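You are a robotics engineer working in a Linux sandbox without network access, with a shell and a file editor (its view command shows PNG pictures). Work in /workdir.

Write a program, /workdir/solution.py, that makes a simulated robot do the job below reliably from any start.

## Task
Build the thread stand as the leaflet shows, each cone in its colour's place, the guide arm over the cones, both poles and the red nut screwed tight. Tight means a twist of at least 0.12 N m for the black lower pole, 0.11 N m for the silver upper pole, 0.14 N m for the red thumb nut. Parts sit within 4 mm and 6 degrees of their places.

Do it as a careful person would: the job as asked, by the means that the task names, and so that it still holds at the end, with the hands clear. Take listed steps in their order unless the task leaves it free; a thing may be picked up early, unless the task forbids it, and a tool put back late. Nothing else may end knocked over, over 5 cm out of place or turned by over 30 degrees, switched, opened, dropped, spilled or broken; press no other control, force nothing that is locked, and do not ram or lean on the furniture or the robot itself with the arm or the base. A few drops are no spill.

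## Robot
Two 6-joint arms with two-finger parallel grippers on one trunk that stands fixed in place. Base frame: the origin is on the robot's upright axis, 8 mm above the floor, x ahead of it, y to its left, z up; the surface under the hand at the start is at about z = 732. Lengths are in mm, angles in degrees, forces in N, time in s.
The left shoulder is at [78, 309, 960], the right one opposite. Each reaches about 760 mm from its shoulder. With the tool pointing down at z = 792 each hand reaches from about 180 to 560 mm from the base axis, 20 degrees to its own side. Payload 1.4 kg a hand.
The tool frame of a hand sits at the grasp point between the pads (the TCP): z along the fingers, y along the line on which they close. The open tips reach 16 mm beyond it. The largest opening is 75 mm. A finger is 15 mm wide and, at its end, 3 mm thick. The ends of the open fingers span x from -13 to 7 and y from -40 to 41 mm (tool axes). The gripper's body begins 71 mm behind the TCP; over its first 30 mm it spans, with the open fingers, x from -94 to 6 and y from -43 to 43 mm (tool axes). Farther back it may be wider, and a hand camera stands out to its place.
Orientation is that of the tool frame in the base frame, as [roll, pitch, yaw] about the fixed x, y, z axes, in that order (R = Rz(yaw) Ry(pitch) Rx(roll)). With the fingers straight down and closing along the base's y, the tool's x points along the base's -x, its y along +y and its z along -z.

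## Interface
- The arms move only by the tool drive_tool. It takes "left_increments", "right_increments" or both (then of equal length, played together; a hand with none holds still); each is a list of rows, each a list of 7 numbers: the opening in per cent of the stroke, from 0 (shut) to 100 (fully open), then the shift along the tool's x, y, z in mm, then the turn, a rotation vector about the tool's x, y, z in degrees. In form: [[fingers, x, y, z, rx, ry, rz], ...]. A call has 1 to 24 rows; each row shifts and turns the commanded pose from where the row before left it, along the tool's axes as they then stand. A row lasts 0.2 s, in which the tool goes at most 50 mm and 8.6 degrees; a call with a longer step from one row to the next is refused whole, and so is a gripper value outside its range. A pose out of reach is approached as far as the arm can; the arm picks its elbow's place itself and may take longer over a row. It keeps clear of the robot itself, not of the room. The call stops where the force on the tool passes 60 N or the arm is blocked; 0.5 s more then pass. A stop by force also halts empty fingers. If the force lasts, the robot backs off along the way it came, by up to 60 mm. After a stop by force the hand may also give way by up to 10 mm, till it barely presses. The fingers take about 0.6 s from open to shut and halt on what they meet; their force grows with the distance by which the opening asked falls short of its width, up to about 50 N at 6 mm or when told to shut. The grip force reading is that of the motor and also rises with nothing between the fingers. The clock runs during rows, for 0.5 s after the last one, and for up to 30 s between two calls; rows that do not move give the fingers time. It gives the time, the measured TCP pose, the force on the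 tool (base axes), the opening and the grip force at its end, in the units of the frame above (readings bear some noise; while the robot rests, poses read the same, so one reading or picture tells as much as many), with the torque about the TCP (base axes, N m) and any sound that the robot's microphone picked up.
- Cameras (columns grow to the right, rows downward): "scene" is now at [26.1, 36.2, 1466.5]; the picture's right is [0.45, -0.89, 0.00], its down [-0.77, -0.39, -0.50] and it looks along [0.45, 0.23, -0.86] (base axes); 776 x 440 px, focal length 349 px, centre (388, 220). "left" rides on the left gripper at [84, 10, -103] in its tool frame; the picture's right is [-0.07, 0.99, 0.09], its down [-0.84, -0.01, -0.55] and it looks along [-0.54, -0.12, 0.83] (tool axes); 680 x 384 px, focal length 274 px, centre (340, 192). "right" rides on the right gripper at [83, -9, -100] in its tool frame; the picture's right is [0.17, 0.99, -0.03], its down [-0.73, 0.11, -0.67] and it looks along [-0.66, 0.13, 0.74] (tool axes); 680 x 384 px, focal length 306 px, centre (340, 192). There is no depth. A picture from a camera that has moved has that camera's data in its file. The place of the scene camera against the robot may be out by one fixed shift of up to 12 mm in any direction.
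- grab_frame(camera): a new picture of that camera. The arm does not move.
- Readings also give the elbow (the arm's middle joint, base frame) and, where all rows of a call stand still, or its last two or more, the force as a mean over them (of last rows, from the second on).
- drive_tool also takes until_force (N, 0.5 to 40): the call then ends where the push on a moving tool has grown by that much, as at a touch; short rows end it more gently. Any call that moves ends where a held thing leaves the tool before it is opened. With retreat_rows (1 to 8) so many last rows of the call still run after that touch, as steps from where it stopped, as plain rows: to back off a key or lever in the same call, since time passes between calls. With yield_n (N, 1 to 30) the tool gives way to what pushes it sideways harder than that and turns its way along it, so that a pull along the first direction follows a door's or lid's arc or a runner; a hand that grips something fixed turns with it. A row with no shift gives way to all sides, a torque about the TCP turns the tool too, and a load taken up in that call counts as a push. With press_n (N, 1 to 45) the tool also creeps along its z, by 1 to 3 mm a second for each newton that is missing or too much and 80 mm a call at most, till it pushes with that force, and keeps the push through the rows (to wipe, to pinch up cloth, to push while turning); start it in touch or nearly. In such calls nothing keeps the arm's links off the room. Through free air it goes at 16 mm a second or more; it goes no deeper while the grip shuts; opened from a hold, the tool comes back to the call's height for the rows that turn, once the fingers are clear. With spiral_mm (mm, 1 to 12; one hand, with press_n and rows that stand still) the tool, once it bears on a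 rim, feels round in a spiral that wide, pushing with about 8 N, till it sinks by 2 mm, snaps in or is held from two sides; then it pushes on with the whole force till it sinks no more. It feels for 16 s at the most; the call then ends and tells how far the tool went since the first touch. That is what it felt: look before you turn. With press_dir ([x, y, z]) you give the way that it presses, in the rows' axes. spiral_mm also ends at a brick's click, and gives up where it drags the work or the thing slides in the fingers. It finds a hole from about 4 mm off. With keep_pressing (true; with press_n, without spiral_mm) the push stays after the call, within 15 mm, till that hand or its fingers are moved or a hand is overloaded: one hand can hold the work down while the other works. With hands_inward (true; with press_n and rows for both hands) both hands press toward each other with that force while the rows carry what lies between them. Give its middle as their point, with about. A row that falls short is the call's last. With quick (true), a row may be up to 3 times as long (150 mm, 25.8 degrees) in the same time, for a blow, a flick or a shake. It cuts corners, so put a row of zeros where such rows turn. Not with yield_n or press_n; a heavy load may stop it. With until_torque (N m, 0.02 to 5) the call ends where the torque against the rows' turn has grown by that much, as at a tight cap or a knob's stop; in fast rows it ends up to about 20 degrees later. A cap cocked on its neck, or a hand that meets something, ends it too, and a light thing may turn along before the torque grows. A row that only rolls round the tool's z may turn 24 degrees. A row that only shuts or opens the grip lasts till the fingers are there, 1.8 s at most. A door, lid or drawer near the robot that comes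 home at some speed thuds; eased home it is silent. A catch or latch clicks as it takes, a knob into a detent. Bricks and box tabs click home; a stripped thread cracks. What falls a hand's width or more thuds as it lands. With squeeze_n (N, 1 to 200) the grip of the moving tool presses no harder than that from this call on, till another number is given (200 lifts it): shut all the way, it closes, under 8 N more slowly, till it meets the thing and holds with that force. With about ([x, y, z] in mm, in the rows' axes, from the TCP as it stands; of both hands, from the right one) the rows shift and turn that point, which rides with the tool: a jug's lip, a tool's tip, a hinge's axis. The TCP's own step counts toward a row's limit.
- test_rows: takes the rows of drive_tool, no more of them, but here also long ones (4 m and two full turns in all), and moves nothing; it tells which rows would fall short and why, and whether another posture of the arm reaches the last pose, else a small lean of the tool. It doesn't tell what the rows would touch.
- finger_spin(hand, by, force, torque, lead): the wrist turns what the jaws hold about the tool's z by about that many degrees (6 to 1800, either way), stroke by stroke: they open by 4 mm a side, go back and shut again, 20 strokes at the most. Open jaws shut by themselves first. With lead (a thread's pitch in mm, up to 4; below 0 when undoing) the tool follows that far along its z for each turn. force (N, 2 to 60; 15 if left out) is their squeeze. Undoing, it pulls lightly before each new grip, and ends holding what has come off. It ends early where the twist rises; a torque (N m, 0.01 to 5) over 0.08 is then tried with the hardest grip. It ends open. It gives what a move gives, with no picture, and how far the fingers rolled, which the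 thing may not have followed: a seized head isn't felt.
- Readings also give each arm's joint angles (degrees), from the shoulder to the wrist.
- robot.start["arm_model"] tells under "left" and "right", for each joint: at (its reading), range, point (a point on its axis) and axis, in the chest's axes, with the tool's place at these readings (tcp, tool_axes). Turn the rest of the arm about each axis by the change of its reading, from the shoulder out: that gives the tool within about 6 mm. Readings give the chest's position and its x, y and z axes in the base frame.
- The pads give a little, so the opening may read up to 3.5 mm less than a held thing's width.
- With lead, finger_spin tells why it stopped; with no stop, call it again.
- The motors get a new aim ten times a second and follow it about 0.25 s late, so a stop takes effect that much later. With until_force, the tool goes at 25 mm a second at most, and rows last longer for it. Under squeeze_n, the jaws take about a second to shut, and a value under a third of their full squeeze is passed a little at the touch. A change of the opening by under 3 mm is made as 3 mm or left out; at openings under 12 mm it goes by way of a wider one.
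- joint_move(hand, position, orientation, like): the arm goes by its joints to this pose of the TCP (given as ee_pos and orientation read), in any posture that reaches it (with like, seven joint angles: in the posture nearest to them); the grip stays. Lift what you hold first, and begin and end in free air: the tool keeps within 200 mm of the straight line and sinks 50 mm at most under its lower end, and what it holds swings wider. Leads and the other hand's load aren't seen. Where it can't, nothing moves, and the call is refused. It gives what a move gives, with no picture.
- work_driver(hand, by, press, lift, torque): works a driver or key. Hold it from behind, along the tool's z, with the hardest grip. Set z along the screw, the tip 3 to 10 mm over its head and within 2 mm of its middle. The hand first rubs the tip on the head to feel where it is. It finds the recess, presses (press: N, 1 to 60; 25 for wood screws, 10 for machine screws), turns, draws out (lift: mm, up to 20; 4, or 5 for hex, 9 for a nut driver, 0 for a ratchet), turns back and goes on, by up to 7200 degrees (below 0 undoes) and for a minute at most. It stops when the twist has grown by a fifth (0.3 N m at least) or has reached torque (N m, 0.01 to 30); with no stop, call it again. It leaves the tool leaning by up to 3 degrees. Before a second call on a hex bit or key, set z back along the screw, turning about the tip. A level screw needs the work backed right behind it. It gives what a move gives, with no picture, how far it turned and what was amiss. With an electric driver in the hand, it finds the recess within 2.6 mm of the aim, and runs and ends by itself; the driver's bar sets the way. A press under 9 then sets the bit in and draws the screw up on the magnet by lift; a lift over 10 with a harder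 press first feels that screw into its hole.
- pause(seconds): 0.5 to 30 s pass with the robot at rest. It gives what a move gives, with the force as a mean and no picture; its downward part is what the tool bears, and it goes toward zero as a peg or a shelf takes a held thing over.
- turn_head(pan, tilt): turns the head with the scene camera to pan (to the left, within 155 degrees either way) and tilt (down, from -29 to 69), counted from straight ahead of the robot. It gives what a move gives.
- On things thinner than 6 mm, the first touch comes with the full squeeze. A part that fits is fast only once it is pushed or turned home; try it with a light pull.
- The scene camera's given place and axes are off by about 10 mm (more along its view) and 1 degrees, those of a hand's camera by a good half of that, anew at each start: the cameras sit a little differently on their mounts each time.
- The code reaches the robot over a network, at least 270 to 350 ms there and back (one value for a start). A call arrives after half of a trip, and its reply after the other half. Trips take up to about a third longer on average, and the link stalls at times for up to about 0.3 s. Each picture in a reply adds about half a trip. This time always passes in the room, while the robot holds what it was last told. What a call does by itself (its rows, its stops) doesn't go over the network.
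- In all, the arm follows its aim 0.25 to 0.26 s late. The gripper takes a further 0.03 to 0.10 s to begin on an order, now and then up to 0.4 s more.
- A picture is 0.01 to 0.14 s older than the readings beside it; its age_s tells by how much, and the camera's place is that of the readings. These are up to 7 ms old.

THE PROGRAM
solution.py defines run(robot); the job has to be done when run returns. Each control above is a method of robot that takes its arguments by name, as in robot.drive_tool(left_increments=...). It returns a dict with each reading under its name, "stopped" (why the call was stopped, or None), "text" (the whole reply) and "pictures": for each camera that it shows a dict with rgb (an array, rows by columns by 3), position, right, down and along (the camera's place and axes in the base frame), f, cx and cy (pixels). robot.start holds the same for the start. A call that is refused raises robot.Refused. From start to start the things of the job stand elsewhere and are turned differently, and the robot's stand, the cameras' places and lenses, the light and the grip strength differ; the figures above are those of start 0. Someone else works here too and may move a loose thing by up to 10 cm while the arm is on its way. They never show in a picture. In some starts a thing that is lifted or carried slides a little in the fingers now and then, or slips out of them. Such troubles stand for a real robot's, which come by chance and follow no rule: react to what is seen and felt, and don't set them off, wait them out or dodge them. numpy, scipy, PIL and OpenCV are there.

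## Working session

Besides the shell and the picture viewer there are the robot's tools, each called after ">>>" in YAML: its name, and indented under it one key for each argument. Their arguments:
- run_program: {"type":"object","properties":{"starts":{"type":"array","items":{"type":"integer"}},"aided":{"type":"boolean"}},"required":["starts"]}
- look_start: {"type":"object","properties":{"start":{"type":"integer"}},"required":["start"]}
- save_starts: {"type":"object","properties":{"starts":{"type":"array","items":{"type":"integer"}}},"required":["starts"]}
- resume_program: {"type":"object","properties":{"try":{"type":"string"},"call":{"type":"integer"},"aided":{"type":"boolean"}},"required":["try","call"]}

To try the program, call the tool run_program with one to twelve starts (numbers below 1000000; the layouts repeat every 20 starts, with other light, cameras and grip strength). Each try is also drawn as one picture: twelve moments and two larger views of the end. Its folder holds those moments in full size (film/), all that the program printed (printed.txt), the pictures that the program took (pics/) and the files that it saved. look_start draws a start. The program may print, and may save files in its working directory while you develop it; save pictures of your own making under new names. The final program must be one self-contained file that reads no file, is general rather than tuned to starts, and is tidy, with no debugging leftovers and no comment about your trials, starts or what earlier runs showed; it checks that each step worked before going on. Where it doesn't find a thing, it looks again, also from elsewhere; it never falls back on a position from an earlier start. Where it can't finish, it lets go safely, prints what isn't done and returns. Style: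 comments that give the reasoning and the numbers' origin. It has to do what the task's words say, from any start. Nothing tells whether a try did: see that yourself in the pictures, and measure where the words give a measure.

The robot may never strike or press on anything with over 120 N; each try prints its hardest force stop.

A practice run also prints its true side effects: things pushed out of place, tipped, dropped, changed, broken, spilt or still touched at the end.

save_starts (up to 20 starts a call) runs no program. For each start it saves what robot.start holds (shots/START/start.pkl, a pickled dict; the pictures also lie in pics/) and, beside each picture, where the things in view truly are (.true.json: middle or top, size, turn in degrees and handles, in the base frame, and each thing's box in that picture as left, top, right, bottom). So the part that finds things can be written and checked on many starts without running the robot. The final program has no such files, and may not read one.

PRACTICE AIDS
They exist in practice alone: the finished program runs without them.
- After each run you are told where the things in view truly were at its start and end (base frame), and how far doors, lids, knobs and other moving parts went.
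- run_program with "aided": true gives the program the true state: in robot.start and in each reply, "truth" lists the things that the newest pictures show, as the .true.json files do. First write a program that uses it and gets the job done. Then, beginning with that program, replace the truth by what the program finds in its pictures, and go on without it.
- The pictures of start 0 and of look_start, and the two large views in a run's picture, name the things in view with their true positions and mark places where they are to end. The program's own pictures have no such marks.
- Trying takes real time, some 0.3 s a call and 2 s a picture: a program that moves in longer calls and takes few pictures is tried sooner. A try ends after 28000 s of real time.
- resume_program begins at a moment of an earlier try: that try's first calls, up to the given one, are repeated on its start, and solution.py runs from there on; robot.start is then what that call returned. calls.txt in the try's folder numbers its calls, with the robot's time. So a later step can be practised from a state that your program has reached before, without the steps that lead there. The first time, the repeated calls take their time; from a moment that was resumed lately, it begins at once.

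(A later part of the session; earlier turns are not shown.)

View /workdir/m.png

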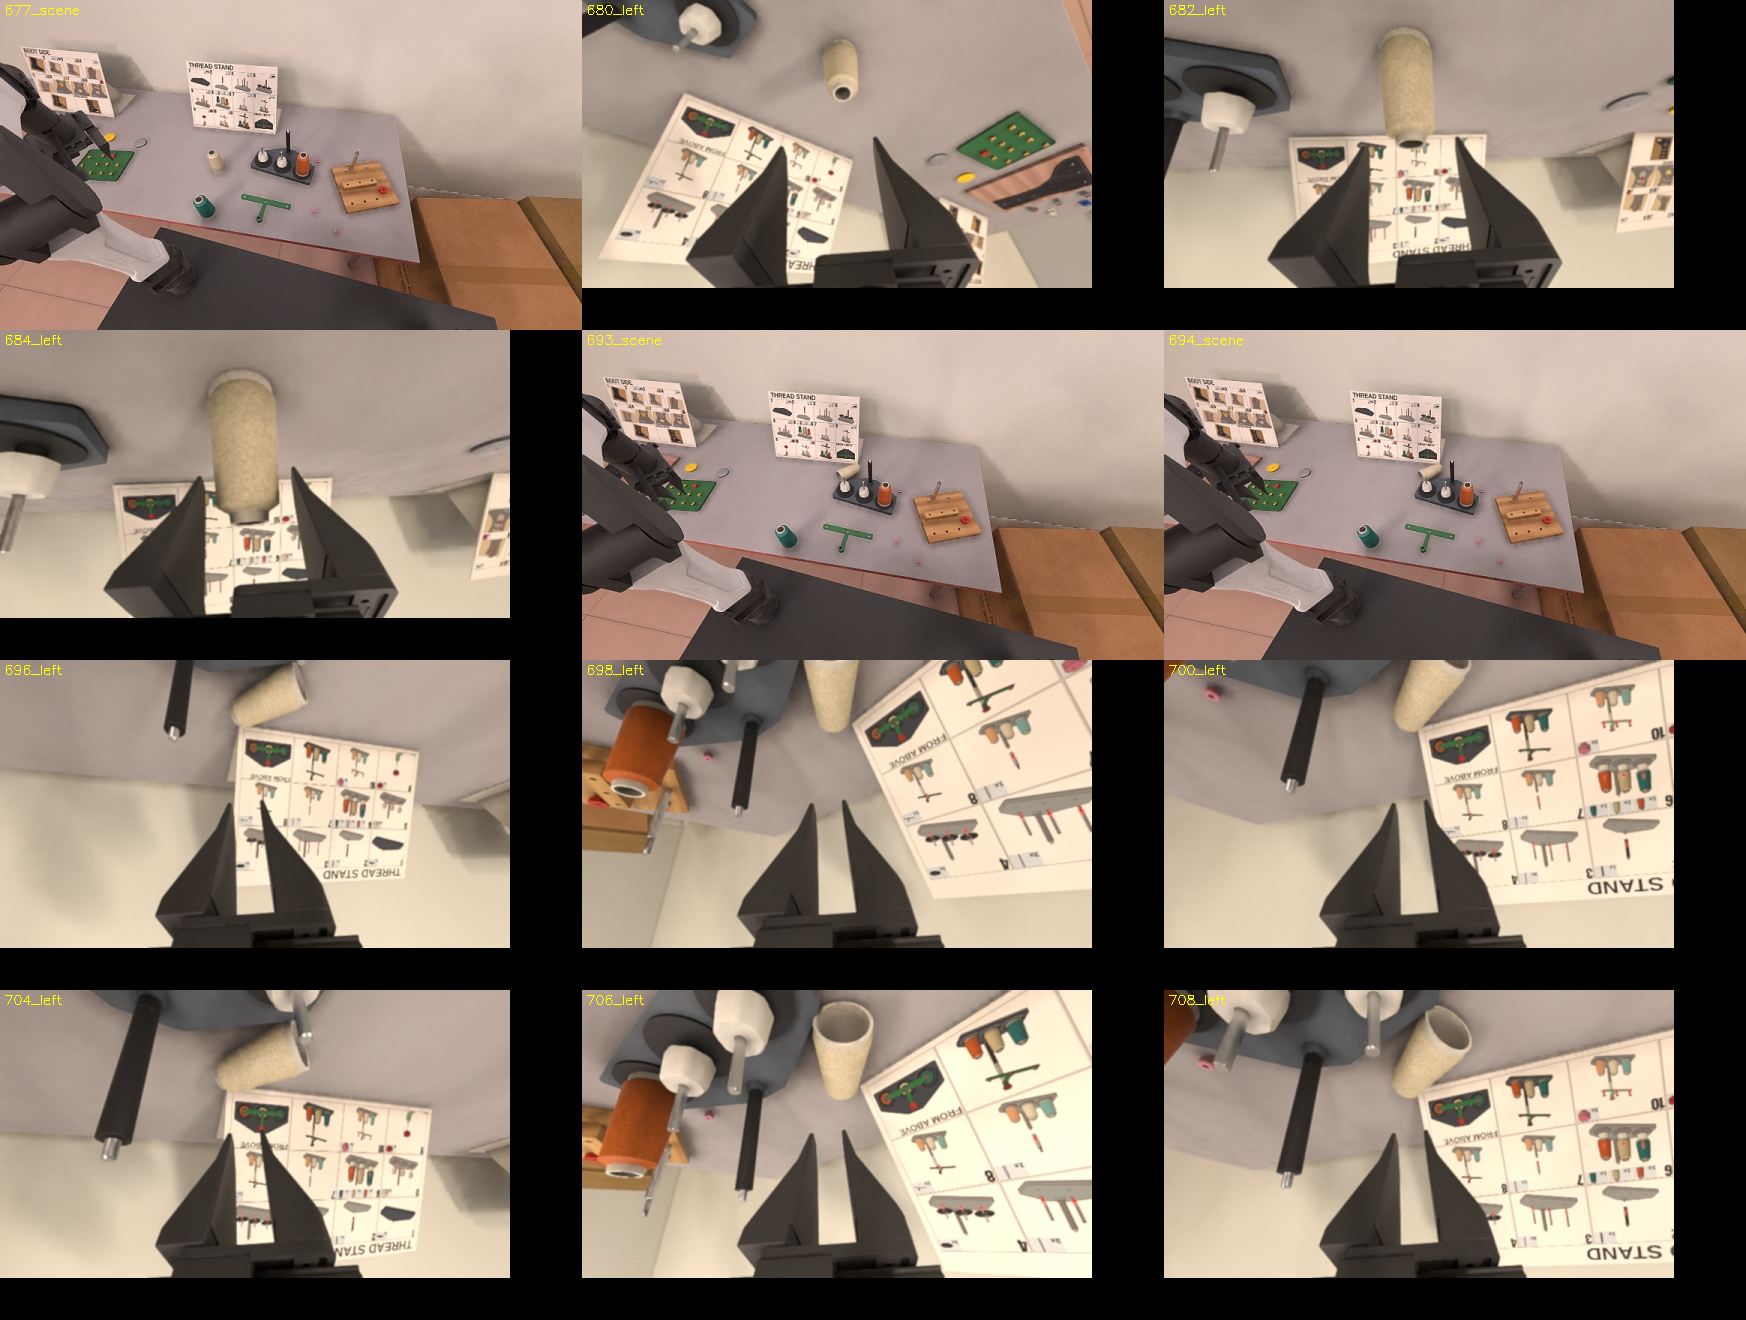

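```bash
cd /workdir && cat src/i_skills.py
```

```text
# ----------------------------------------------------------------------------
# Taking, setting down, inserting and screwing.
# ----------------------------------------------------------------------------
def lose(world, thing):
    """Note that a part has fallen; the search for it begins on the table below."""
    thing.put(world.table, pose(p=level(thing.pose()[:3, 3])), np.zeros(6))
    world.miss(thing)


def check_hold(rig, hand):
    """The pads give, so the opening reads up to 3.5 mm less than the part's width."""
    thing = rig.world.held(hand)
    if thing and rig.arms[hand].gap < GRIPS[thing.kind].width * 0.8 - 3.5:
        lose(rig.world, thing)
        raise Trouble("the %s slipped out of the fingers" % thing.kind)


def is_cocked(thing, gap):
    """The fingers hide most of an eyelet, but their opening tells: square between the pads, it dents them
    by 0.3 to 1.5 mm. From corner to corner it is wider than that, from face to face narrower."""
    return thing.kind == "eyelet" and not -0.1 < GRIPS["eyelet"].width * thing.scale() - gap < 2.5


def reach_for(rig, hand, thing, tool):
    """Bring the open fingers round a part, looking at it on the way. tool() is the pose for it."""
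    def check_place():
        if thing not in world.things or np.any(np.greater(apart(planned, tool()), (20, 90))):
            raise Trouble("the %s is no longer where it was" % thing.kind)

    world, gap, planned = rig.world, GRIPS[thing.kind].gap, tool()
    rig.park(OTHER[hand])
    rig.fingers(hand, gap)
    if not thing.built:
        look_at(rig, hand, thing, 30, 260)
    for attempt in range(4):
        check_place()
        aim = backed_off(tool())
        rig.go(hand, aim)
        view = rig.look(hand)
        if thing not in view.found and not attempt and not is_fallen_rod(thing.kind, thing.pose()):
            if not confirm(rig, hand, thing) and thing in world.things and thing.parent is world.table:
                world.dismiss(thing)
        elif thing in world.things and apart(aim, backed_off(tool()))[0] < 4:
            break
    if thing not in world.things or Room(world, hand, [thing], True).along([backed_off(tool()), tool()], gap) < 1:
        raise Trouble("the way to the %s isn't free" % thing.kind)
    stopped = rig.line(hand, between(backed_off(tool()), tool(), 0.3), tool(), step=5)
    debug("  approach %.1f" % (rig.arms[hand].pose() - tool())[2, 3])
    if stopped or (rig.arms[hand].pose() - tool())[2, 3] > 9:       # friction holds a free hand up by 5 mm at most
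        raise Trouble("the hand met something beside the %s" % thing.kind)
    rig.look(hand)
    check_place()
    rig.settle(hand, tool(), 0.8, 0.9)


def grasp(rig, hand, thing):
    """Shut slowly at first; at full speed, the pad that arrives first flicks a light part aside."""
    grip = GRIPS[thing.kind]
    rig.fingers(hand, 0, squeeze_n=6)
    if grip.width < 12:     # so nearly shut, the gripper takes up a new squeeze only by way of a wider opening
        rig.fingers(hand, 12, squeeze_n=grip.squeeze)
    rig.fingers(hand, 0, squeeze_n=grip.squeeze)


def take(rig, thing, carry):
    hold = carry.hold
    hand, arm, yaw = hold.hand, rig.arms[hold.hand], carry.source.ways[hold][1]

    def tool():
        stance = min(stances(thing.pose(), arm.root), key=lambda stance: abs(wrap(stance[0] - yaw)))
        return hold.tool(thing, thing.pose(), *stance)

    rig.world.tried.append((thing.kind, hold))
    reach_for(rig, hand, thing, tool)
    if thing.kind == "spindle" and on_its_side(thing.pose()):       # so thin that the tips have to touch down
        rig.line(hand, shifted(tool(), -Z * 3), step=1.5, touching=True)
    grasp(rig, hand, thing)
    # The pads centre the part between them, and may square one that leans.
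    local = inv(arm.pose()) @ thing.pose()
    askew = swing(local[:3, 2], local[:3, 2] * (1, 0, 1)) * (tilt_of(thing.pose()) > 5)
    local = turned(local, askew / 2, Z * (15 - hold.bite))
    local[1, 3] -= apply(local, (thing.axis + Z * hold.height) * thing.scale())[1]
    thing.put(arm, local, np.zeros(6))
    thing.loosen(thing.doubt(Z * 8, (0.5, 0.2, 0.5), np.add((0.6, 1.0, 0.6), norm(askew) / 2)))
    if abs(carry.source.ways[hold][2]) > FALLEN:
        thing.loosen(thing.leeway())
    rig.holds[hand] = hold
    check_hold(rig, hand)
    stopped = rig.line(hand, shifted(arm.pose(), Z * carry.source.lift), step=7)
    check_hold(rig, hand)
    if stopped:
        raise Trouble("the %s doesn't come free" % thing.kind)
    if thing.kind in RODS:
        rig.look(hand)      # to see how far it has slid


def over(thing, T, yaw, lean=0.0):
    """The tool pose that brings a held part to T. A round part may head any way, so the hand heads to yaw."""
    local = thing.relative()
    axis = local[:3, 2]
    across = unit(Y - axis * axis[1])
    R = turn(Z * yaw) @ turn(Y * lean) @ np.array([np.cross(across, axis), across, axis])
    if thing.kind == "guide arm":
        R = turn(Z * (heading(T[:3, 0]) - heading(R @ local[:3, 0]))) @ R
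    mouth = thing.axis * thing.scale()
    return pose(R, apply(T, mouth) - R @ apply(local, mouth))


def let_go(rig, hand, parent, T):
    """Open the fingers and draw back; the part stays on parent, about at T."""
    thing = rig.world.held(hand)
    rig.relax(hand)
    rig.fingers(hand, GRIPS[thing.kind].gap)
    thing.put(parent, inv(parent.pose()) @ T, lying(0, thing.kind in CARRIERS or on_its_side(T)))
    thing.loosen(thing.leeway())
    withdraw(rig, hand)


def withdraw(rig, hand):
    rig.line(hand, backed_off(rig.arms[hand].pose()), step=8)


def set_down(rig, hand, stop):
    """Put the held part on the table."""
    world, thing = rig.world, rig.world.held(hand)

    def aim(up):
        T = over(thing, stop.pose, *stop.ways[rig.holds[hand]][1:])
        lowest = apply(T, [*apply(thing.relative(), thing.shape.cloud * thing.scale()), *TIP_CORNERS])[:, 2].min()
        return shifted(T, Z * (world.table_z() + up - lowest))

    rig.go(hand, aim(25))
    rig.look(hand)
    rig.line(hand, aim(5), step=6)
    rig.settle(hand, aim(4), 2, 2)
    rig.line(hand, aim(-2.5), step=2, touching=True)
    check_hold(rig, hand)
    let_go(rig, hand, world.table, stop.pose)
    rig.look(hand)


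ENTERED = 3.6       # mm; a part that is caught on the rim seems to sink by up to 3 mm, as the arm bends


def insert(rig, hand, seat, yaw):
    """Line the held part up over its seat, and lower it until it rests there. Returns the cameras that see it."""
    world, arm, thing = rig.world, rig.arms[hand], rig.world.held(hand)

    def aim(sunk, aside=0.0):
        return shifted(over(thing, seat.pose(thing, sunk), yaw), aside)

    def sunk():
        return (seat.entry() - thing.point(thing.axis))[2]

    def lower(to, aside, step):
        check_hold(rig, hand)
        rig.line(hand, aim(to, aside), step=step, touching=True, until_force=22)
        trace(rig, hand, "lower %.0f" % to, thing, seat)

    def stir(to, aside):
        """Circle and rock while pushing; that finds a mouth close by and frees a part that is cocked in it.
        A blocked hand creeps forward by about as much as it lacks in depth, so the aim swings back by that.
        It ends turning clockwise, so as not to undo a thread that has taken. The nut only turns that way,
        as it could take the pole along."""
        T, back, angles = aim(to, aside), ahead * np.clip(to - sunk(), 0, 5), np.arange(0, 1081, 60)
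        spins = angles / 135 if thing.kind == "nut" else 4 * np.sin(angles * RAD)
        shifts = [turn(Z * a) @ X * 1.7 - back * np.sin(a * RAD / 6) for a in angles[:-1]] + [-back / 4]
        rig.line(hand, *[shifted(turned(T, -Z * spin, seat.entry()), shift) for spin, shift in zip(spins, shifts)],
                 step=3.5, touching=True)
        trace(rig, hand, "stir %.0f" % to, thing, seat)

    def enter(attempt):
        """A part that lands on the rim skates forward as the wrist bends, so aim short of the hole.
        Later attempts go round that aim, in case the pictures are a little off."""
        aside = -ahead * (1.1 if attempt or thing.kind == "eyelet" else 0.6)
        aside += 0.45 * np.sqrt(max(attempt - 1, 0)) * turn(Z * 137.5 * attempt) @ ahead
        rig.line(hand, aim(-5, aside), step=5, until_force=22)
        rig.look(hand)
        rig.settle(hand, aim(-3, aside), 0.6)
        trace(rig, hand, "hover", thing, seat)
        lower(min(seat.free + 3, 6), aside, 2)
        if sunk() < ENTERED:
            stir(min(seat.free + 3, 6), aside)

    def push_home():
        """It follows a leaning spindle, which is where it should be at the bottom. The last stretch goes
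        in steps, since a hand that is blocked far from its aim would shove the stand away."""
        aside, bottom = level(seat.on.point(seat.at - Z * seat.free) - seat.entry()), seat.free + 3.5
        if sunk() < seat.free - 30:
            lower(seat.free - 12, aside, 5)
            if sunk() > seat.free - 18:
                rig.aims.pop(hand, None)        # what it lacks here is sag, not pressure
        for to in (bottom - 18, bottom - 9, bottom):
            if to - sunk() < 15 and (to - sunk() > 4 or to == bottom):
                lower(to, aside - ahead, 3)
        if sunk() < seat.free - 1:
            stir(min(bottom, sunk() + 8), aside)

    def beside():
        return norm(level(seat.entry() - thing.point(thing.axis)))

    def thread_holds():
        """A light pull tells whether the thread has taken; a long one would tip the stand."""
        before = sunk()
        rig.line(hand, shifted(arm.pose(), Z * 8), step=2, touching=True)
        look()
        trace(rig, hand, "pulled", thing, seat)
        holds = sunk() > max(before - 2, seat.free - 3) and beside() < 3
        rig.relax(hand)
        return holds

    def look():
        check_hold(rig, hand)
        return [t for camera in cameras for t in rig.look(camera).found]

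    def watch_across(line_of_sight):
        """Bring the other camera to where it sees the seat at right angles to some heading."""
        return watch(rig, OTHER[hand], seat.entry() + Z * 2,
                     lambda y, p, d: abs(abs(wrap(y - line_of_sight)) - 90) / 2 + abs(p - 25) / 2 + d / 4, way)

    # A rod can slide down by 4 cm without falling out, so it is first looked at from higher up.
    heights = [up for up in (55, 34) if thing.kind in RODS and Room(world, hand).along([aim(-up), aim(-18)]) > 0] + [18]
    rig.go(hand, aim(-heights[0]), 0 if on_its_side(thing.pose()) else heights[0] - 18)
    if seat.on.kind == "spindle":
        seat.on.loosen(0.5 * seat.on.leeway()[:, 3:])       # it rocks in its hole
    # The hand's own camera can't tell how far out the part is; the other one, from the side, can.
    way = [body for T in (aim(seat.free), aim(seat.free / 2), backed_off(aim(seat.free)))
           for body in world.arm_bodies(hand, arm.solve(T), STROKE)]
    cameras, ahead, held = [hand], turn(Z * yaw) @ X, thing.relative()
    if thing.kind not in CONES and watch_across(yaw):
        cameras.append(OTHER[hand])
    for up in heights[1:]:
        look()
        rig.line(hand, aim(-up), step=6)
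    stuck = False
    for attempt in range(10):
        if attempt:
            follow_stand(world, rig.picture("scene"))
        # With a flat grip, the hand's own camera may not see the seat at all; then a third side has to tell.
        if attempt > 1 and not stuck and len(cameras) > 1 and watch_across(yaw_of(rig.arms[OTHER[hand]].pose())):
            rig.look(OTHER[hand])
            watch_across(yaw)
        if seat.on not in look() and seat.on.kind in CARRIERS and seat.on not in rig.look("scene").found:
            raise Trouble("the %s isn't where it was" % seat.on.kind)
        if (apart(held, thing.relative())[1] > 18 or is_cocked(thing, arm.gap)) and not stuck:
            raise Trouble("the %s has turned in the fingers" % thing.kind)
        if stuck:
            stir(min(seat.free + 3.5, sunk() + 6), 0)
        else:
            enter(attempt)
        if seat.free > 5 and sunk() > ENTERED:
            push_home()
        rig.relax(hand)
        if seat.on.kind == "guide arm":
            seat.on.loosen(0.1 * seat.on.leeway()[:, 5:])       # the poles twist a little under a push
        look()
        trace(rig, hand, "rest", thing, seat)
        # The nut hardly sinks, but the stud's chamfer centres it.
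        short = 2.2 if thing.kind == "nut" and beside() < 1 else np.clip(0.6 * seat.free, 1.3, 3)
        near = beside() < np.clip(0.8 * seat.free, 2, 9)
        if near and -short < sunk() - seat.free < 2.5 + 0.1 * seat.free:
            return cameras
        if thing.kind in THREADS and sunk() > seat.free - 3 and thread_holds():
            return cameras
        # One that sticks part way in is cocked; the new pictures tell how to straighten it.
        stuck = near and 2.2 < sunk() < seat.free and attempt % 3 < 2
        if not stuck or attempt == 9:
            rig.line(hand, shifted(arm.pose(), Z * (max(sunk(), 0) + 9)), step=5)
        if attempt % 2:
            thing.loosen(thing.leeway())        # it may have slid in the fingers
    raise Trouble("the %s doesn't find its seat" % thing.kind)


def has_toppled(rig, thing, seat, views):
    """An eyelet's few edges also fit one that lies on the bar, or on its side in the hole. So see whether its
    colour shows outside the seat (of a seated one, 0.03 does at most) or a lying pose suits the pictures better.
    Pictures from other sides have to bear that out."""
    def seems_so(shots):
        likeliest = likeliest_pose(world, shots, thing.kind, [(T, False) for T in (seated, *toppled)])[1]
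        debug("  toppled?", round(tilt_of(likeliest)), np.array([overhang(world, view, thing, seated) for view, _ in shots]))
        return on_its_side(likeliest) or any(overhang(world, view, thing, seated) > 0.04 for view, _ in shots)

    world, seated = rig.world, seat.pose(thing, seat.free)
    # The middle of its head, 8.6 mm up its axis, would lie 5.6 mm over the hole.
    toppled = [pose(turn(Z * yaw) @ turn(X * 90), seat.entry() + Z * 5.6) @ pose(p=-Z * 8.6)
               for yaw in range(0, 360, 20)]
    return (thing.kind == "eyelet" and seems_so([shot_of(world, view, thing) for view in views])
            and seems_so(close_shots(rig, thing)))


def leave(rig, hand, seat, cameras):
    """Let go of a part in its seat, and see that it stays there."""
    world, thing = rig.world, rig.world.held(hand)
    T = seat.pose(thing, seat.free)
    thing.built = True
    world.tried.clear()
    let_go(rig, hand, seat.on.root(), T)
    if seat.free > 20:      # it went down so far on its pin that it can't have come off
        rig.look(hand)
        trace(rig, hand, "left", thing, seat)
        return
    if thing.kind != "spindle":     # that one is either in its hole or has fallen over
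        thing.loosen(lying(1.5, height=1))
    views = [rig.look(camera) for camera in cameras]
    trace(rig, hand, "left", thing, seat)
    toppled = has_toppled(rig, thing, seat, views)
    if not toppled and not any(thing in view.found for view in views) and not confirm(rig, hand, thing):
        world.forget(thing)
        raise Trouble("the %s doesn't show in its seat" % thing.kind)
    off = norm((thing.pose() - seat.pose(thing, seat.free))[:3, 3] * (1, 1, thing.kind not in THREADS))
    if toppled or off > max(2.8, seat.free - 1):
        thing.built = False
        raise Trouble("the %s sits beside its seat" % thing.kind)


def twist(rig, hand, thing, by, down=0.0, step=7.0, **options):
    """Turn the hand clockwise about a part's axis. Returns the torque against it at the end, in N m."""
    T, about, count = shifted(rig.arms[hand].pose(), -Z * down), thing.pose()[:3, 3], int(abs(by) / step) + 1
    rig.line(hand, *[turned(T, -Z * by * (i + 1) / count, about) for i in range(count)], touching=down > 0, **options)
    lever = rig.arms[hand].pose()[:3, 3] - about
    return rig.reply[hand + "_ft_torque"][2] + np.cross(lever / 1000, rig.reply[hand + "_force"])[2]


LEAD = 1.25         # mm a turn: the studs are M8
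TIGHT = 0.2         # N m beyond the arm's friction: the task's 0.11 to 0.14, and room for the reading's error
DRAG = 1.3          # degrees by which tightening the nut takes the guide arm along


def screw(rig, thing, seat, short=-np.inf):
    """Turn a part that sits on its thread until it is down and tight, or only until it is short mm from that.
    One that has fallen off before its first turn is forgotten."""
    if thing not in rig.world.things:
        return
    follow_stand(rig.world, rig.picture("scene"))
    hold, first, last = plan_strokes(rig.world, thing)
    hand, arm, grip, friction = hold.hand, rig.arms[hold.hand], GRIPS[thing.kind], seat.friction
    debug("strokes", (hold, first, last))

    def tool():
        return hold.tool(thing, thing.pose(), first)

    def left_to_go():
        return seat.depth - (seat.entry() - thing.pose()[:3, 3])[2]

    def regrip(sunk):
        rig.relax(hand)
        rig.fingers(hand, grip.width + 13)
        twist(rig, hand, thing, wrap(yaw_of(arm.pose()) - first))
        thing.local = shifted(thing.local, -Z * np.clip(left_to_go(), 0, sunk))
        if stalls:
            follow_stand(rig.world, rig.picture("scene"))
        thing.loosen(lying(0, height=1.5 if stalls and left_to_go() > 1.5 else 0.3))
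        rig.look(hand)
        rig.settle(hand, tool(), 1.2, 1.6)

    def tighten():
        """A stop on torque lets the arm spring back, which can undo the thread. So end with
        small steps that only go forward; the pads slip before anything can strip. Returns the twist reached."""
        twists = []
        while len(twists) < 8 and (len(twists) < 2 or sorted(twists[-4:])[-2] < 1.4 * TIGHT):
            twists.append(twist(rig, hand, thing, 5) - np.median(friction))
        debug(" final", np.array(twists), left_to_go(), np.median(friction))
        return sorted(twists[-4:])[-2]

    reach_for(rig, hand, thing, tool)
    lead, stalls, idle, slips = LEAD * (first - last) / 360, 2 * (thing.twist is not None), 0, 0
    for stroke in range(int((max(left_to_go(), 0) + 6) / lead) + 12):
        if left_to_go() < short:
            break
        if not stroke:
            grasp(rig, hand, thing)
        down = (stalls > 1 or idle > 3) and left_to_go() < 2
        squeeze = min(grip.squeeze + 9 * (slips + down), HARD)
        if rig.fingers(hand, 0, squeeze_n=squeeze) < 0.8 * grip.width - 3.5:
            if len(friction) == 1 and thing.twist is None:
                lose(rig.world, thing)
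            raise Trouble("the %s isn't between the fingers" % thing.kind)
        if down:
            # Poor pads slip on a thin pole before the reading is sure. The nut is twice as wide,
            # and the twist that it is given later passes through both poles.
            reached, slips = tighten(), slips + 1
            enough = TIGHT * (1.4 if squeeze < 50 else 1)
            if reached > enough or (slips > 3 and thing.kind != "nut" and left_to_go() < 1):
                thing.twist, local = reached, inv(thing.parent.pose()) @ seat.pose(thing, seat.depth)
                thing.put(thing.parent, local, lying(0.2, 0, 0.3, 0.2))
                break
            stalls, idle = 1, 2
            regrip(0)
            continue
        # A light push lets the thread take. Toward its end go slower, or the late stop would drag the foot round.
        push, step = 3.0 * (stroke < 2 and left_to_go() > 2), 2.5 if stalls else 4.3 if left_to_go() < 1.3 else 7
        torque = twist(rig, hand, thing, first - last, push, step, until_torque=0.25)
        stalls = stalls + 1 if rig.reply["stopped"] or torque > np.median(friction) + TIGHT else 0
        debug(" stroke", stroke, "%.2f %.1f" % (torque, left_to_go()), thing.match, rig.reply["stopped"])
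        idle += left_to_go() < 0.1
        if not stalls and left_to_go() > 1:
            friction.append(torque)
        regrip(lead)
    else:
        raise Trouble("the %s doesn't get tight" % thing.kind)
    rig.fingers(hand, grip.gap)
    withdraw(rig, hand)


def skew(rig, guide):
    """How far the guide arm's bar is turned from the row of cones. That shows best from above, to the head."""
    guide.parent.loosen(lying(0.2, 0.6, 0))
    if not fit_swing(rig.world, overlook(rig), guide) and not confirm(rig, nearest_hand(guide.pose()[:3, 3]), guide):
        raise Trouble("the guide arm doesn't show over the cones")
    debug(" skew", wrap(heading(guide.relative()[:3, 0])))
    return wrap(heading(guide.relative()[:3, 0]))


def pinch(rig, guide, swing_by):
    """Swing the guide arm by shutting the fingers lightly where its bar or its spoke should be."""
    confirm(rig, nearest_hand(guide.pose()[:3, 3]), guide)
    hand, tool = plan_pinch(rig.world, guide, swing_by)
    rig.park(OTHER[hand])
    rig.fingers(hand, STROKE)
    rig.go(hand, backed_off(tool))
    rig.line(hand, tool, step=8)
    rig.look(hand)
    rig.settle(hand, tool, 0.5)
    for opening in (55, 40, 28, 0, 45):
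        rig.fingers(hand, opening, squeeze_n=6)
    withdraw(rig, hand)


def square(rig, guide):
    """The guide arm swings freely until the nut is tight, so set it straight just before.
    At its ends, a degree makes 2 mm. A pinch is good to about that, so less is asked with each."""
    for allowed in (0.7, 0.8, 0.9, 1.0, 1.2, 1.4, 1.7, 2, 4):
        off = skew(rig, guide) - DRAG
        if abs(off) < allowed:
            return
        with suppress(NoWay):
            pinch(rig, guide, -off)
    raise Trouble("the guide arm stays askew")
```

```bash
cd /workdir && cat src/j_main.py; cat f.sh; cat build.sh
```

```text
# ----------------------------------------------------------------------------
# The job.
# ----------------------------------------------------------------------------
SLANTS = {"spindle": [75, 60, 45], "eyelet": [15, 30, 54]}      # tilts to let go at, if the wrist can do no better


def clear_hands(rig, at_any_rate=False):
    """Get both arms free of the work, put down what they still hold, and park them. A spindle is hard
    to get upright again, so it stays in the hand unless it has to go."""
    world = rig.world
    for hand in sorted(HANDS, key=lambda hand: world.held(hand) is not None):
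        arm = rig.arms[hand]
        with suppress(Trouble):
            check_hold(rig, hand)
        rig.relax(hand)
        thing = world.held(hand)
        if thing is None and rig.opening[hand] == 0:
            rig.fingers(hand, min(STROKE, arm.gap + 15))
        room, T = Room(world, hand), arm.pose()
        if room.around(arm.q) < 10:
            ways = [shifted(T, Z * up) for up in (30, 60, 110)] + [backed_off(T)] * (thing is None)
            with suppress(Trouble):
                rig.line(hand, max(ways, key=lambda way: room.along([between(T, way, 0.8), way], enough=20)), step=8)
        keep = thing is None or thing.kind == "spindle" and not at_any_rate
        for tilt in () if keep else rests(thing) + SLANTS.get(thing.kind, []):
            if world.held(hand):
                for stop in sorted(table_stops(world, thing, [tilt], [rig.holds[hand]]), key=lambda stop: stop.cost):
                    with suppress(NoWay):
                        if stop.ways and world.held(hand):
                            set_down(rig, hand, stop)
        with suppress(NoWay):
            rig.park(hand)


def persist(rig, step, *arguments, tries=8):
    """Do a step; after trouble, get clear, look again and repeat it."""
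    for done in range(1, tries + 1):
        try:
            return step(rig, *arguments)
        except Trouble as trouble:
            if done == tries:
                raise
            print("Trying again:", trouble)
            with suppress(Trouble):
                clear_hands(rig, done > 1)
            overlook(rig)


def set_aside(rig, thing, reserved=()):
    """Move a loose part to a free place on the table."""
    source = present_stop(rig.world, thing)
    stops = table_stops(rig.world, thing, rests(thing), reserved=reserved)
    carry = min((easiest_carry(source, stop) for stop in stops), key=lambda carry: carry.cost, default=None)
    if carry is None or carry.hold is None:
        raise Trouble("no hand can set the %s aside" % thing.kind)
    debug("aside", thing.kind, thing.pose()[:3, 3], carry.hold, carry.target.pose[:3, 2:].T)
    take(rig, thing, carry)
    set_down(rig, carry.hold.hand, carry.target)


def unload(rig, carrier):
    """Move what lies on the guide arm or the foot to the table."""
    for thing in loose_parts(rig.world):
        if thing in rig.world.things and thing.kind not in CARRIERS and touches(thing, carrier):
            set_aside(rig, thing)


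FARTHEST_STUD = 600     # mm from a shoulder; by the arm's model, the top of the stand is out of reach beyond 630
FOOT_LEEWAY = 38        # mm that the foot may be slid: well inside the 5 cm that the task allows


def draw_foot_closer(rig, origin):
    """Slide a foot that stands too far away toward the nearer arm, by its boss."""
    world, foot = rig.world, rig.world.one("foot")
    T = foot.pose()
    root = rig.arms[nearest_hand(foot.point(foot.axis))].frames()[0, :3, 3]
    away = level(foot.point(foot.axis) - root)
    others = np.vstack([t.point(t.shape.cloud) for t in world.things if t is not foot])
    shifts = [np.zeros(3)] + [shift for length in (14, 21, 29, FOOT_LEEWAY - 2) for shift in ring(length, 0, 24)
                              if norm(level(T[:3, 3] + shift - origin)) < FOOT_LEEWAY
                              and foot.shape.distance(apply(inv(shifted(T, shift)), others) / foot.scale()).min() > 10]
    shift = min(shifts, key=lambda shift: norm(away + shift))
    if norm(away) < FARTHEST_STUD or norm(away + shift) > norm(away) - 12:
        return
    carry = easiest_carry(Stop(world, foot, T, 0), Stop(world, foot, shifted(T, shift), 0))
    if carry.hold:
        hand, arm = carry.hold.hand, rig.arms[carry.hold.hand]
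        debug("draw", norm(away), shift, carry.hold)
        take(rig, foot, carry)
        goal = shifted(arm.pose(), shift)
        rig.line(hand, goal, step=3, touching=True)
        # It takes about 10 N, for which the soft arm has to aim a centimetre farther.
        lag = level(goal[:3, 3] - arm.pose()[:3, 3])
        rig.line(hand, shifted(goal, unit(lag) * min(norm(lag), 14)), step=2, touching=True)
        let_go(rig, hand, world.table, shifted(T, level(foot.pose()[:3, 3] - T[:3, 3])))
        rig.park(hand)
        overlook(rig)
        if not confirm(rig, hand, foot):
            raise Trouble("the foot doesn't show where it was slid to")
        debug("drawn", foot.pose()[:3, 3] - T[:3, 3], apart(T, foot.pose()))


def stand_before(foot, kind):
    """The bodies of the stand as far as it may be built when a part of this kind is fetched."""
    upper = BOSS_TOP + LOWER_SHOULDER
    stages = [("lower pole", [FOOT_STUD], BOSS_TOP), ("spindle", FOOT_HOLES, SPINDLE_REST),
              ("dish", FOOT_HOLES, FOOT_TOP), (CONES[0], FOOT_HOLES, CONE_REST), ("upper pole", [FOOT_STUD], upper),
              ("guide arm", [np.subtract(FOOT_STUD, GUIDE_HUB)], upper + UPPER_SHOULDER)]
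    count = {"lower pole": 0, "spindle": 2, "dish": 3, "centre": 3, "guide arm": 5, "nut": 6, "eyelet": 6}.get(kind, 4)
    return [(SHAPES[part], pose(foot.pose()[:3, :3], foot.point((*at, z))), foot.scale())
            for part, places, z in stages[:count] for at in places]


def clear_site(rig):
    """Bring forward the parts that the growing stand would shut in."""
    world, foot = rig.world, rig.world.one("foot")
    unload(rig, foot)
    for thing in loose_parts(world):
        if thing in world.things and norm(thing.point(thing.axis) - foot.point(foot.axis)) < 260:
            stand = stand_before(foot, thing.kind)
            later = Stop(world, thing, thing.pose(), 30, reserved=stand).cost
            if later > 45 and later > Stop(world, thing, thing.pose(), 30).cost + 35:
                set_aside(rig, thing, stand)


def find_in_seat(rig, seat):
    """A part that slips out right over its seat may drop in by itself. Returns it, if it has.
    An eyelet that lies toppled there is noted as a loose one."""
    world, parent, hand = rig.world, seat.on.root(), nearest_hand(seat.entry())
    thing = world.add(seat.kind, parent, np.eye(4), np.zeros(6))
    thing.put(parent, inv(parent.pose()) @ seat.pose(thing, seat.free), lying(0.5, height=1, tilt=1))
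    thing.built = True
    with suppress(Trouble):
        clear_hands(rig)
        shows = confirm(rig, hand, thing) and thing.match > 0.7
        view = rig.look(hand)
        if thing.shown > 0.3 and has_colour(world, view, thing):
            if has_toppled(rig, thing, seat, [view]):
                thing.built = False
                return None
            if shows:
                return thing
    world.forget(thing)
    return None


def seat_part(rig, hand, seat, yaw):
    """Put the held part into its seat, and return it."""
    thing = rig.world.held(hand)
    try:
        cameras = insert(rig, hand, seat, yaw)
    except Trouble:
        with suppress(Trouble):
            check_hold(rig, hand)
        if thing not in rig.world.things and norm(level(rig.arms[hand].pose()[:3, 3] - seat.entry())) < 25:
            thing = find_in_seat(rig, seat)
            if thing:
                return thing
        raise
    leave(rig, hand, seat, cameras)
    return thing


def fit_part(rig, seat):
    """Bring a loose part of the right kind to a seat. Returns it."""
    world, kind = rig.world, seat.kind
    overlook(rig)
    for _ in range(6):
        look_for(rig, kind)
        loose = [t for t in world.all(kind) if not t.built]
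        if not loose:
            thing = find_in_seat(rig, seat)
            if thing:
                return thing
            raise Trouble("no loose %s can be found" % kind)
        if kind == "guide arm":
            unload(rig, loose[0])
        goal = Stop(world, loose[0], seat.pose(loose[0], seat.free), seat.free + 18)
        hand = next((hand for hand in HANDS if world.held(hand) in loose), None)
        if hand is None:
            loose.sort(key=lambda thing: plan_carry(world, thing, goal, False).cost if len(loose) > 1 else 0)
            loose.sort(key=lambda thing: not touches(thing, world.one("foot")))     # it would be in the others' way
            plans = ((thing, plan_carry(world, thing, goal)) for thing in loose)
            thing, carry = next(((thing, carry) for thing, carry in plans if carry.cost < np.inf), (None, None))
            if carry is None:
                for thing in [t for t in loose if t.parent is world.table and kind in world.missed]:
                    world.dismiss(thing)        # it may only have looked like the one that was missed
                raise Trouble("no hand can bring the %s to its seat" % kind)
            debug(kind, thing.pose()[:3, 3], "%.0f" % carry.cost, carry.hold, carry.target is goal or carry.target.pose[:3, 2:].T)
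            hand, on_bar = carry.hold.hand, kind == "eyelet" and thing.parent is not world.table
            take(rig, thing, carry)
            if carry.target is not goal:
                set_down(rig, hand, carry.target)
                continue
            if on_bar:      # only on the table can it be told which way up it is
                clear_hands(rig)
                continue
        if rig.holds[hand] not in goal.ways:
            raise Trouble("the seat of the %s is out of reach" % kind)
        return seat_part(rig, hand, seat, goal.ways[rig.holds[hand]][1])
    raise Trouble("the %s doesn't get to its seat" % kind)


def fit_and_screw(rig, seat, short=-np.inf):
    """Bring a threaded part to its seat and screw it down, to short mm from tight. Returns it."""
    for _ in range(3):
        thing = persist(rig, fit_part, seat)
        persist(rig, screw, thing, seat, short, tries=3)
        if thing in rig.world.things:
            return thing
    raise Trouble("the %s keeps falling off its stud" % seat.kind)


def fit_row(rig, seats):
    """Fill three seats, the farthest first, so that no hand has to reach over a finished one."""
    far = sorted(seats, key=lambda seat: -min(norm(seat.entry() - root) for root in ROOTS.values()))
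    parts = {seat: persist(rig, fit_part, seat) for seat in far}
    return [parts[seat] for seat in seats]


def on_spindles(kinds, spindles, rest):
    """Seats on the spindles for parts that come to rest so high over the foot's underside."""
    return [Seat(kind, spindle, Z * SPINDLE_LENGTH, SPINDLE_LENGTH + SPINDLE_REST - rest)
            for kind, spindle in zip(kinds, spindles)]


STEPS = ("finding the kit", "the lower pole", "the spindles", "the dishes", "the centres", "the cones",
         "the upper pole", "the guide arm", "the nut", "the eyelets", "the last check")


def build(rig):
    """The leaflet's steps in its order; yields after each of STEPS."""
    cones = persist(rig, survey, tries=3)
    foot = rig.world.one("foot")
    for origin in [foot.pose()[:3, 3]] * 2:       # twice, as the pads may slip off the tapered boss
        persist(rig, draw_foot_closer, origin, tries=3)
    persist(rig, clear_site, tries=4)
    yield
    lower = fit_and_screw(rig, Seat("lower pole", foot, (*FOOT_STUD, STUD_TOP), *THREADS["lower pole"]))
    yield
    spindles = fit_row(rig, [Seat("spindle", foot, (*at, FOOT_TOP), FOOT_TOP - SPINDLE_REST) for at in FOOT_HOLES])
    yield
    for kinds, rest in ((["dish"] * 3, FOOT_TOP), (["centre"] * 3, CENTRE_REST), (cones, CONE_REST)):
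        fit_row(rig, on_spindles(kinds, spindles, rest))
        yield
    upper = fit_and_screw(rig, Seat("upper pole", lower, Z * LOWER_TOP, *THREADS["upper pole"]))
    yield
    guide = persist(rig, fit_part, Seat("guide arm", upper, Z * UPPER_TOP, UPPER_TOP - UPPER_SHOULDER))
    yield
    seat = Seat("nut", upper, Z * UPPER_TOP, *THREADS["nut"])
    nut = fit_and_screw(rig, seat, 1.5)
    persist(rig, square, guide, tries=3)
    persist(rig, screw, nut, seat, tries=3)
    yield
    fit_row(rig, [Seat("eyelet", guide, (*at, GUIDE_TOP), EYELET_STEM) for at in GUIDE_HOLES])
    yield
    # A push at the bar's end can ease the threads below it. A twist of the nut passes through all three.
    persist(rig, screw, nut, seat, tries=3)
    if abs(persist(rig, skew, guide, tries=2)) > 6:
        raise Trouble("the guide arm has turned away from the cones")
    yield


def run(robot):
    rig, done = Rig(robot), 0
    try:
        for _ in build(rig):
            done += 1
        twists = ["%s %.2f N m" % (t.kind, t.twist) for t in rig.world.things if t.twist is not None]
        print("The thread stand is built. Tightened to: %s." % ", ".join(twists))
    except Exception as error:      # whatever it is, the hands have to be got clear
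        print("Stopped: %s. Not done: %s." % (error, ", ".join(STEPS[done:])))
    with suppress(Trouble):
        clear_hands(rig, True)
#!/bin/bash
# f.sh [args of full.go]
cd /workdir; cat src/[a-y]_*.py > core.py; echo "import sys; sys.path.insert(0,'/workdir')
import full
def run(robot): full.go(robot,$1)" > solution.py; python3 -c "import full"; python3 -m pyflakes core.py 2>/dev/null | grep -v "'trace'\|'debug'"
#!/bin/bash
# build.sh: the self-contained solution, without the practice log lines
cd /workdir; cat src/[a-y]_*.py > core.py; grep -vE '^\s*(debug|trace)\(' core.py > solution.py; python3 -c "import solution"; python3 -m pyflakes solution.py 2>/dev/null; awk 'length>120' solution.py; wc -l solution.py
```

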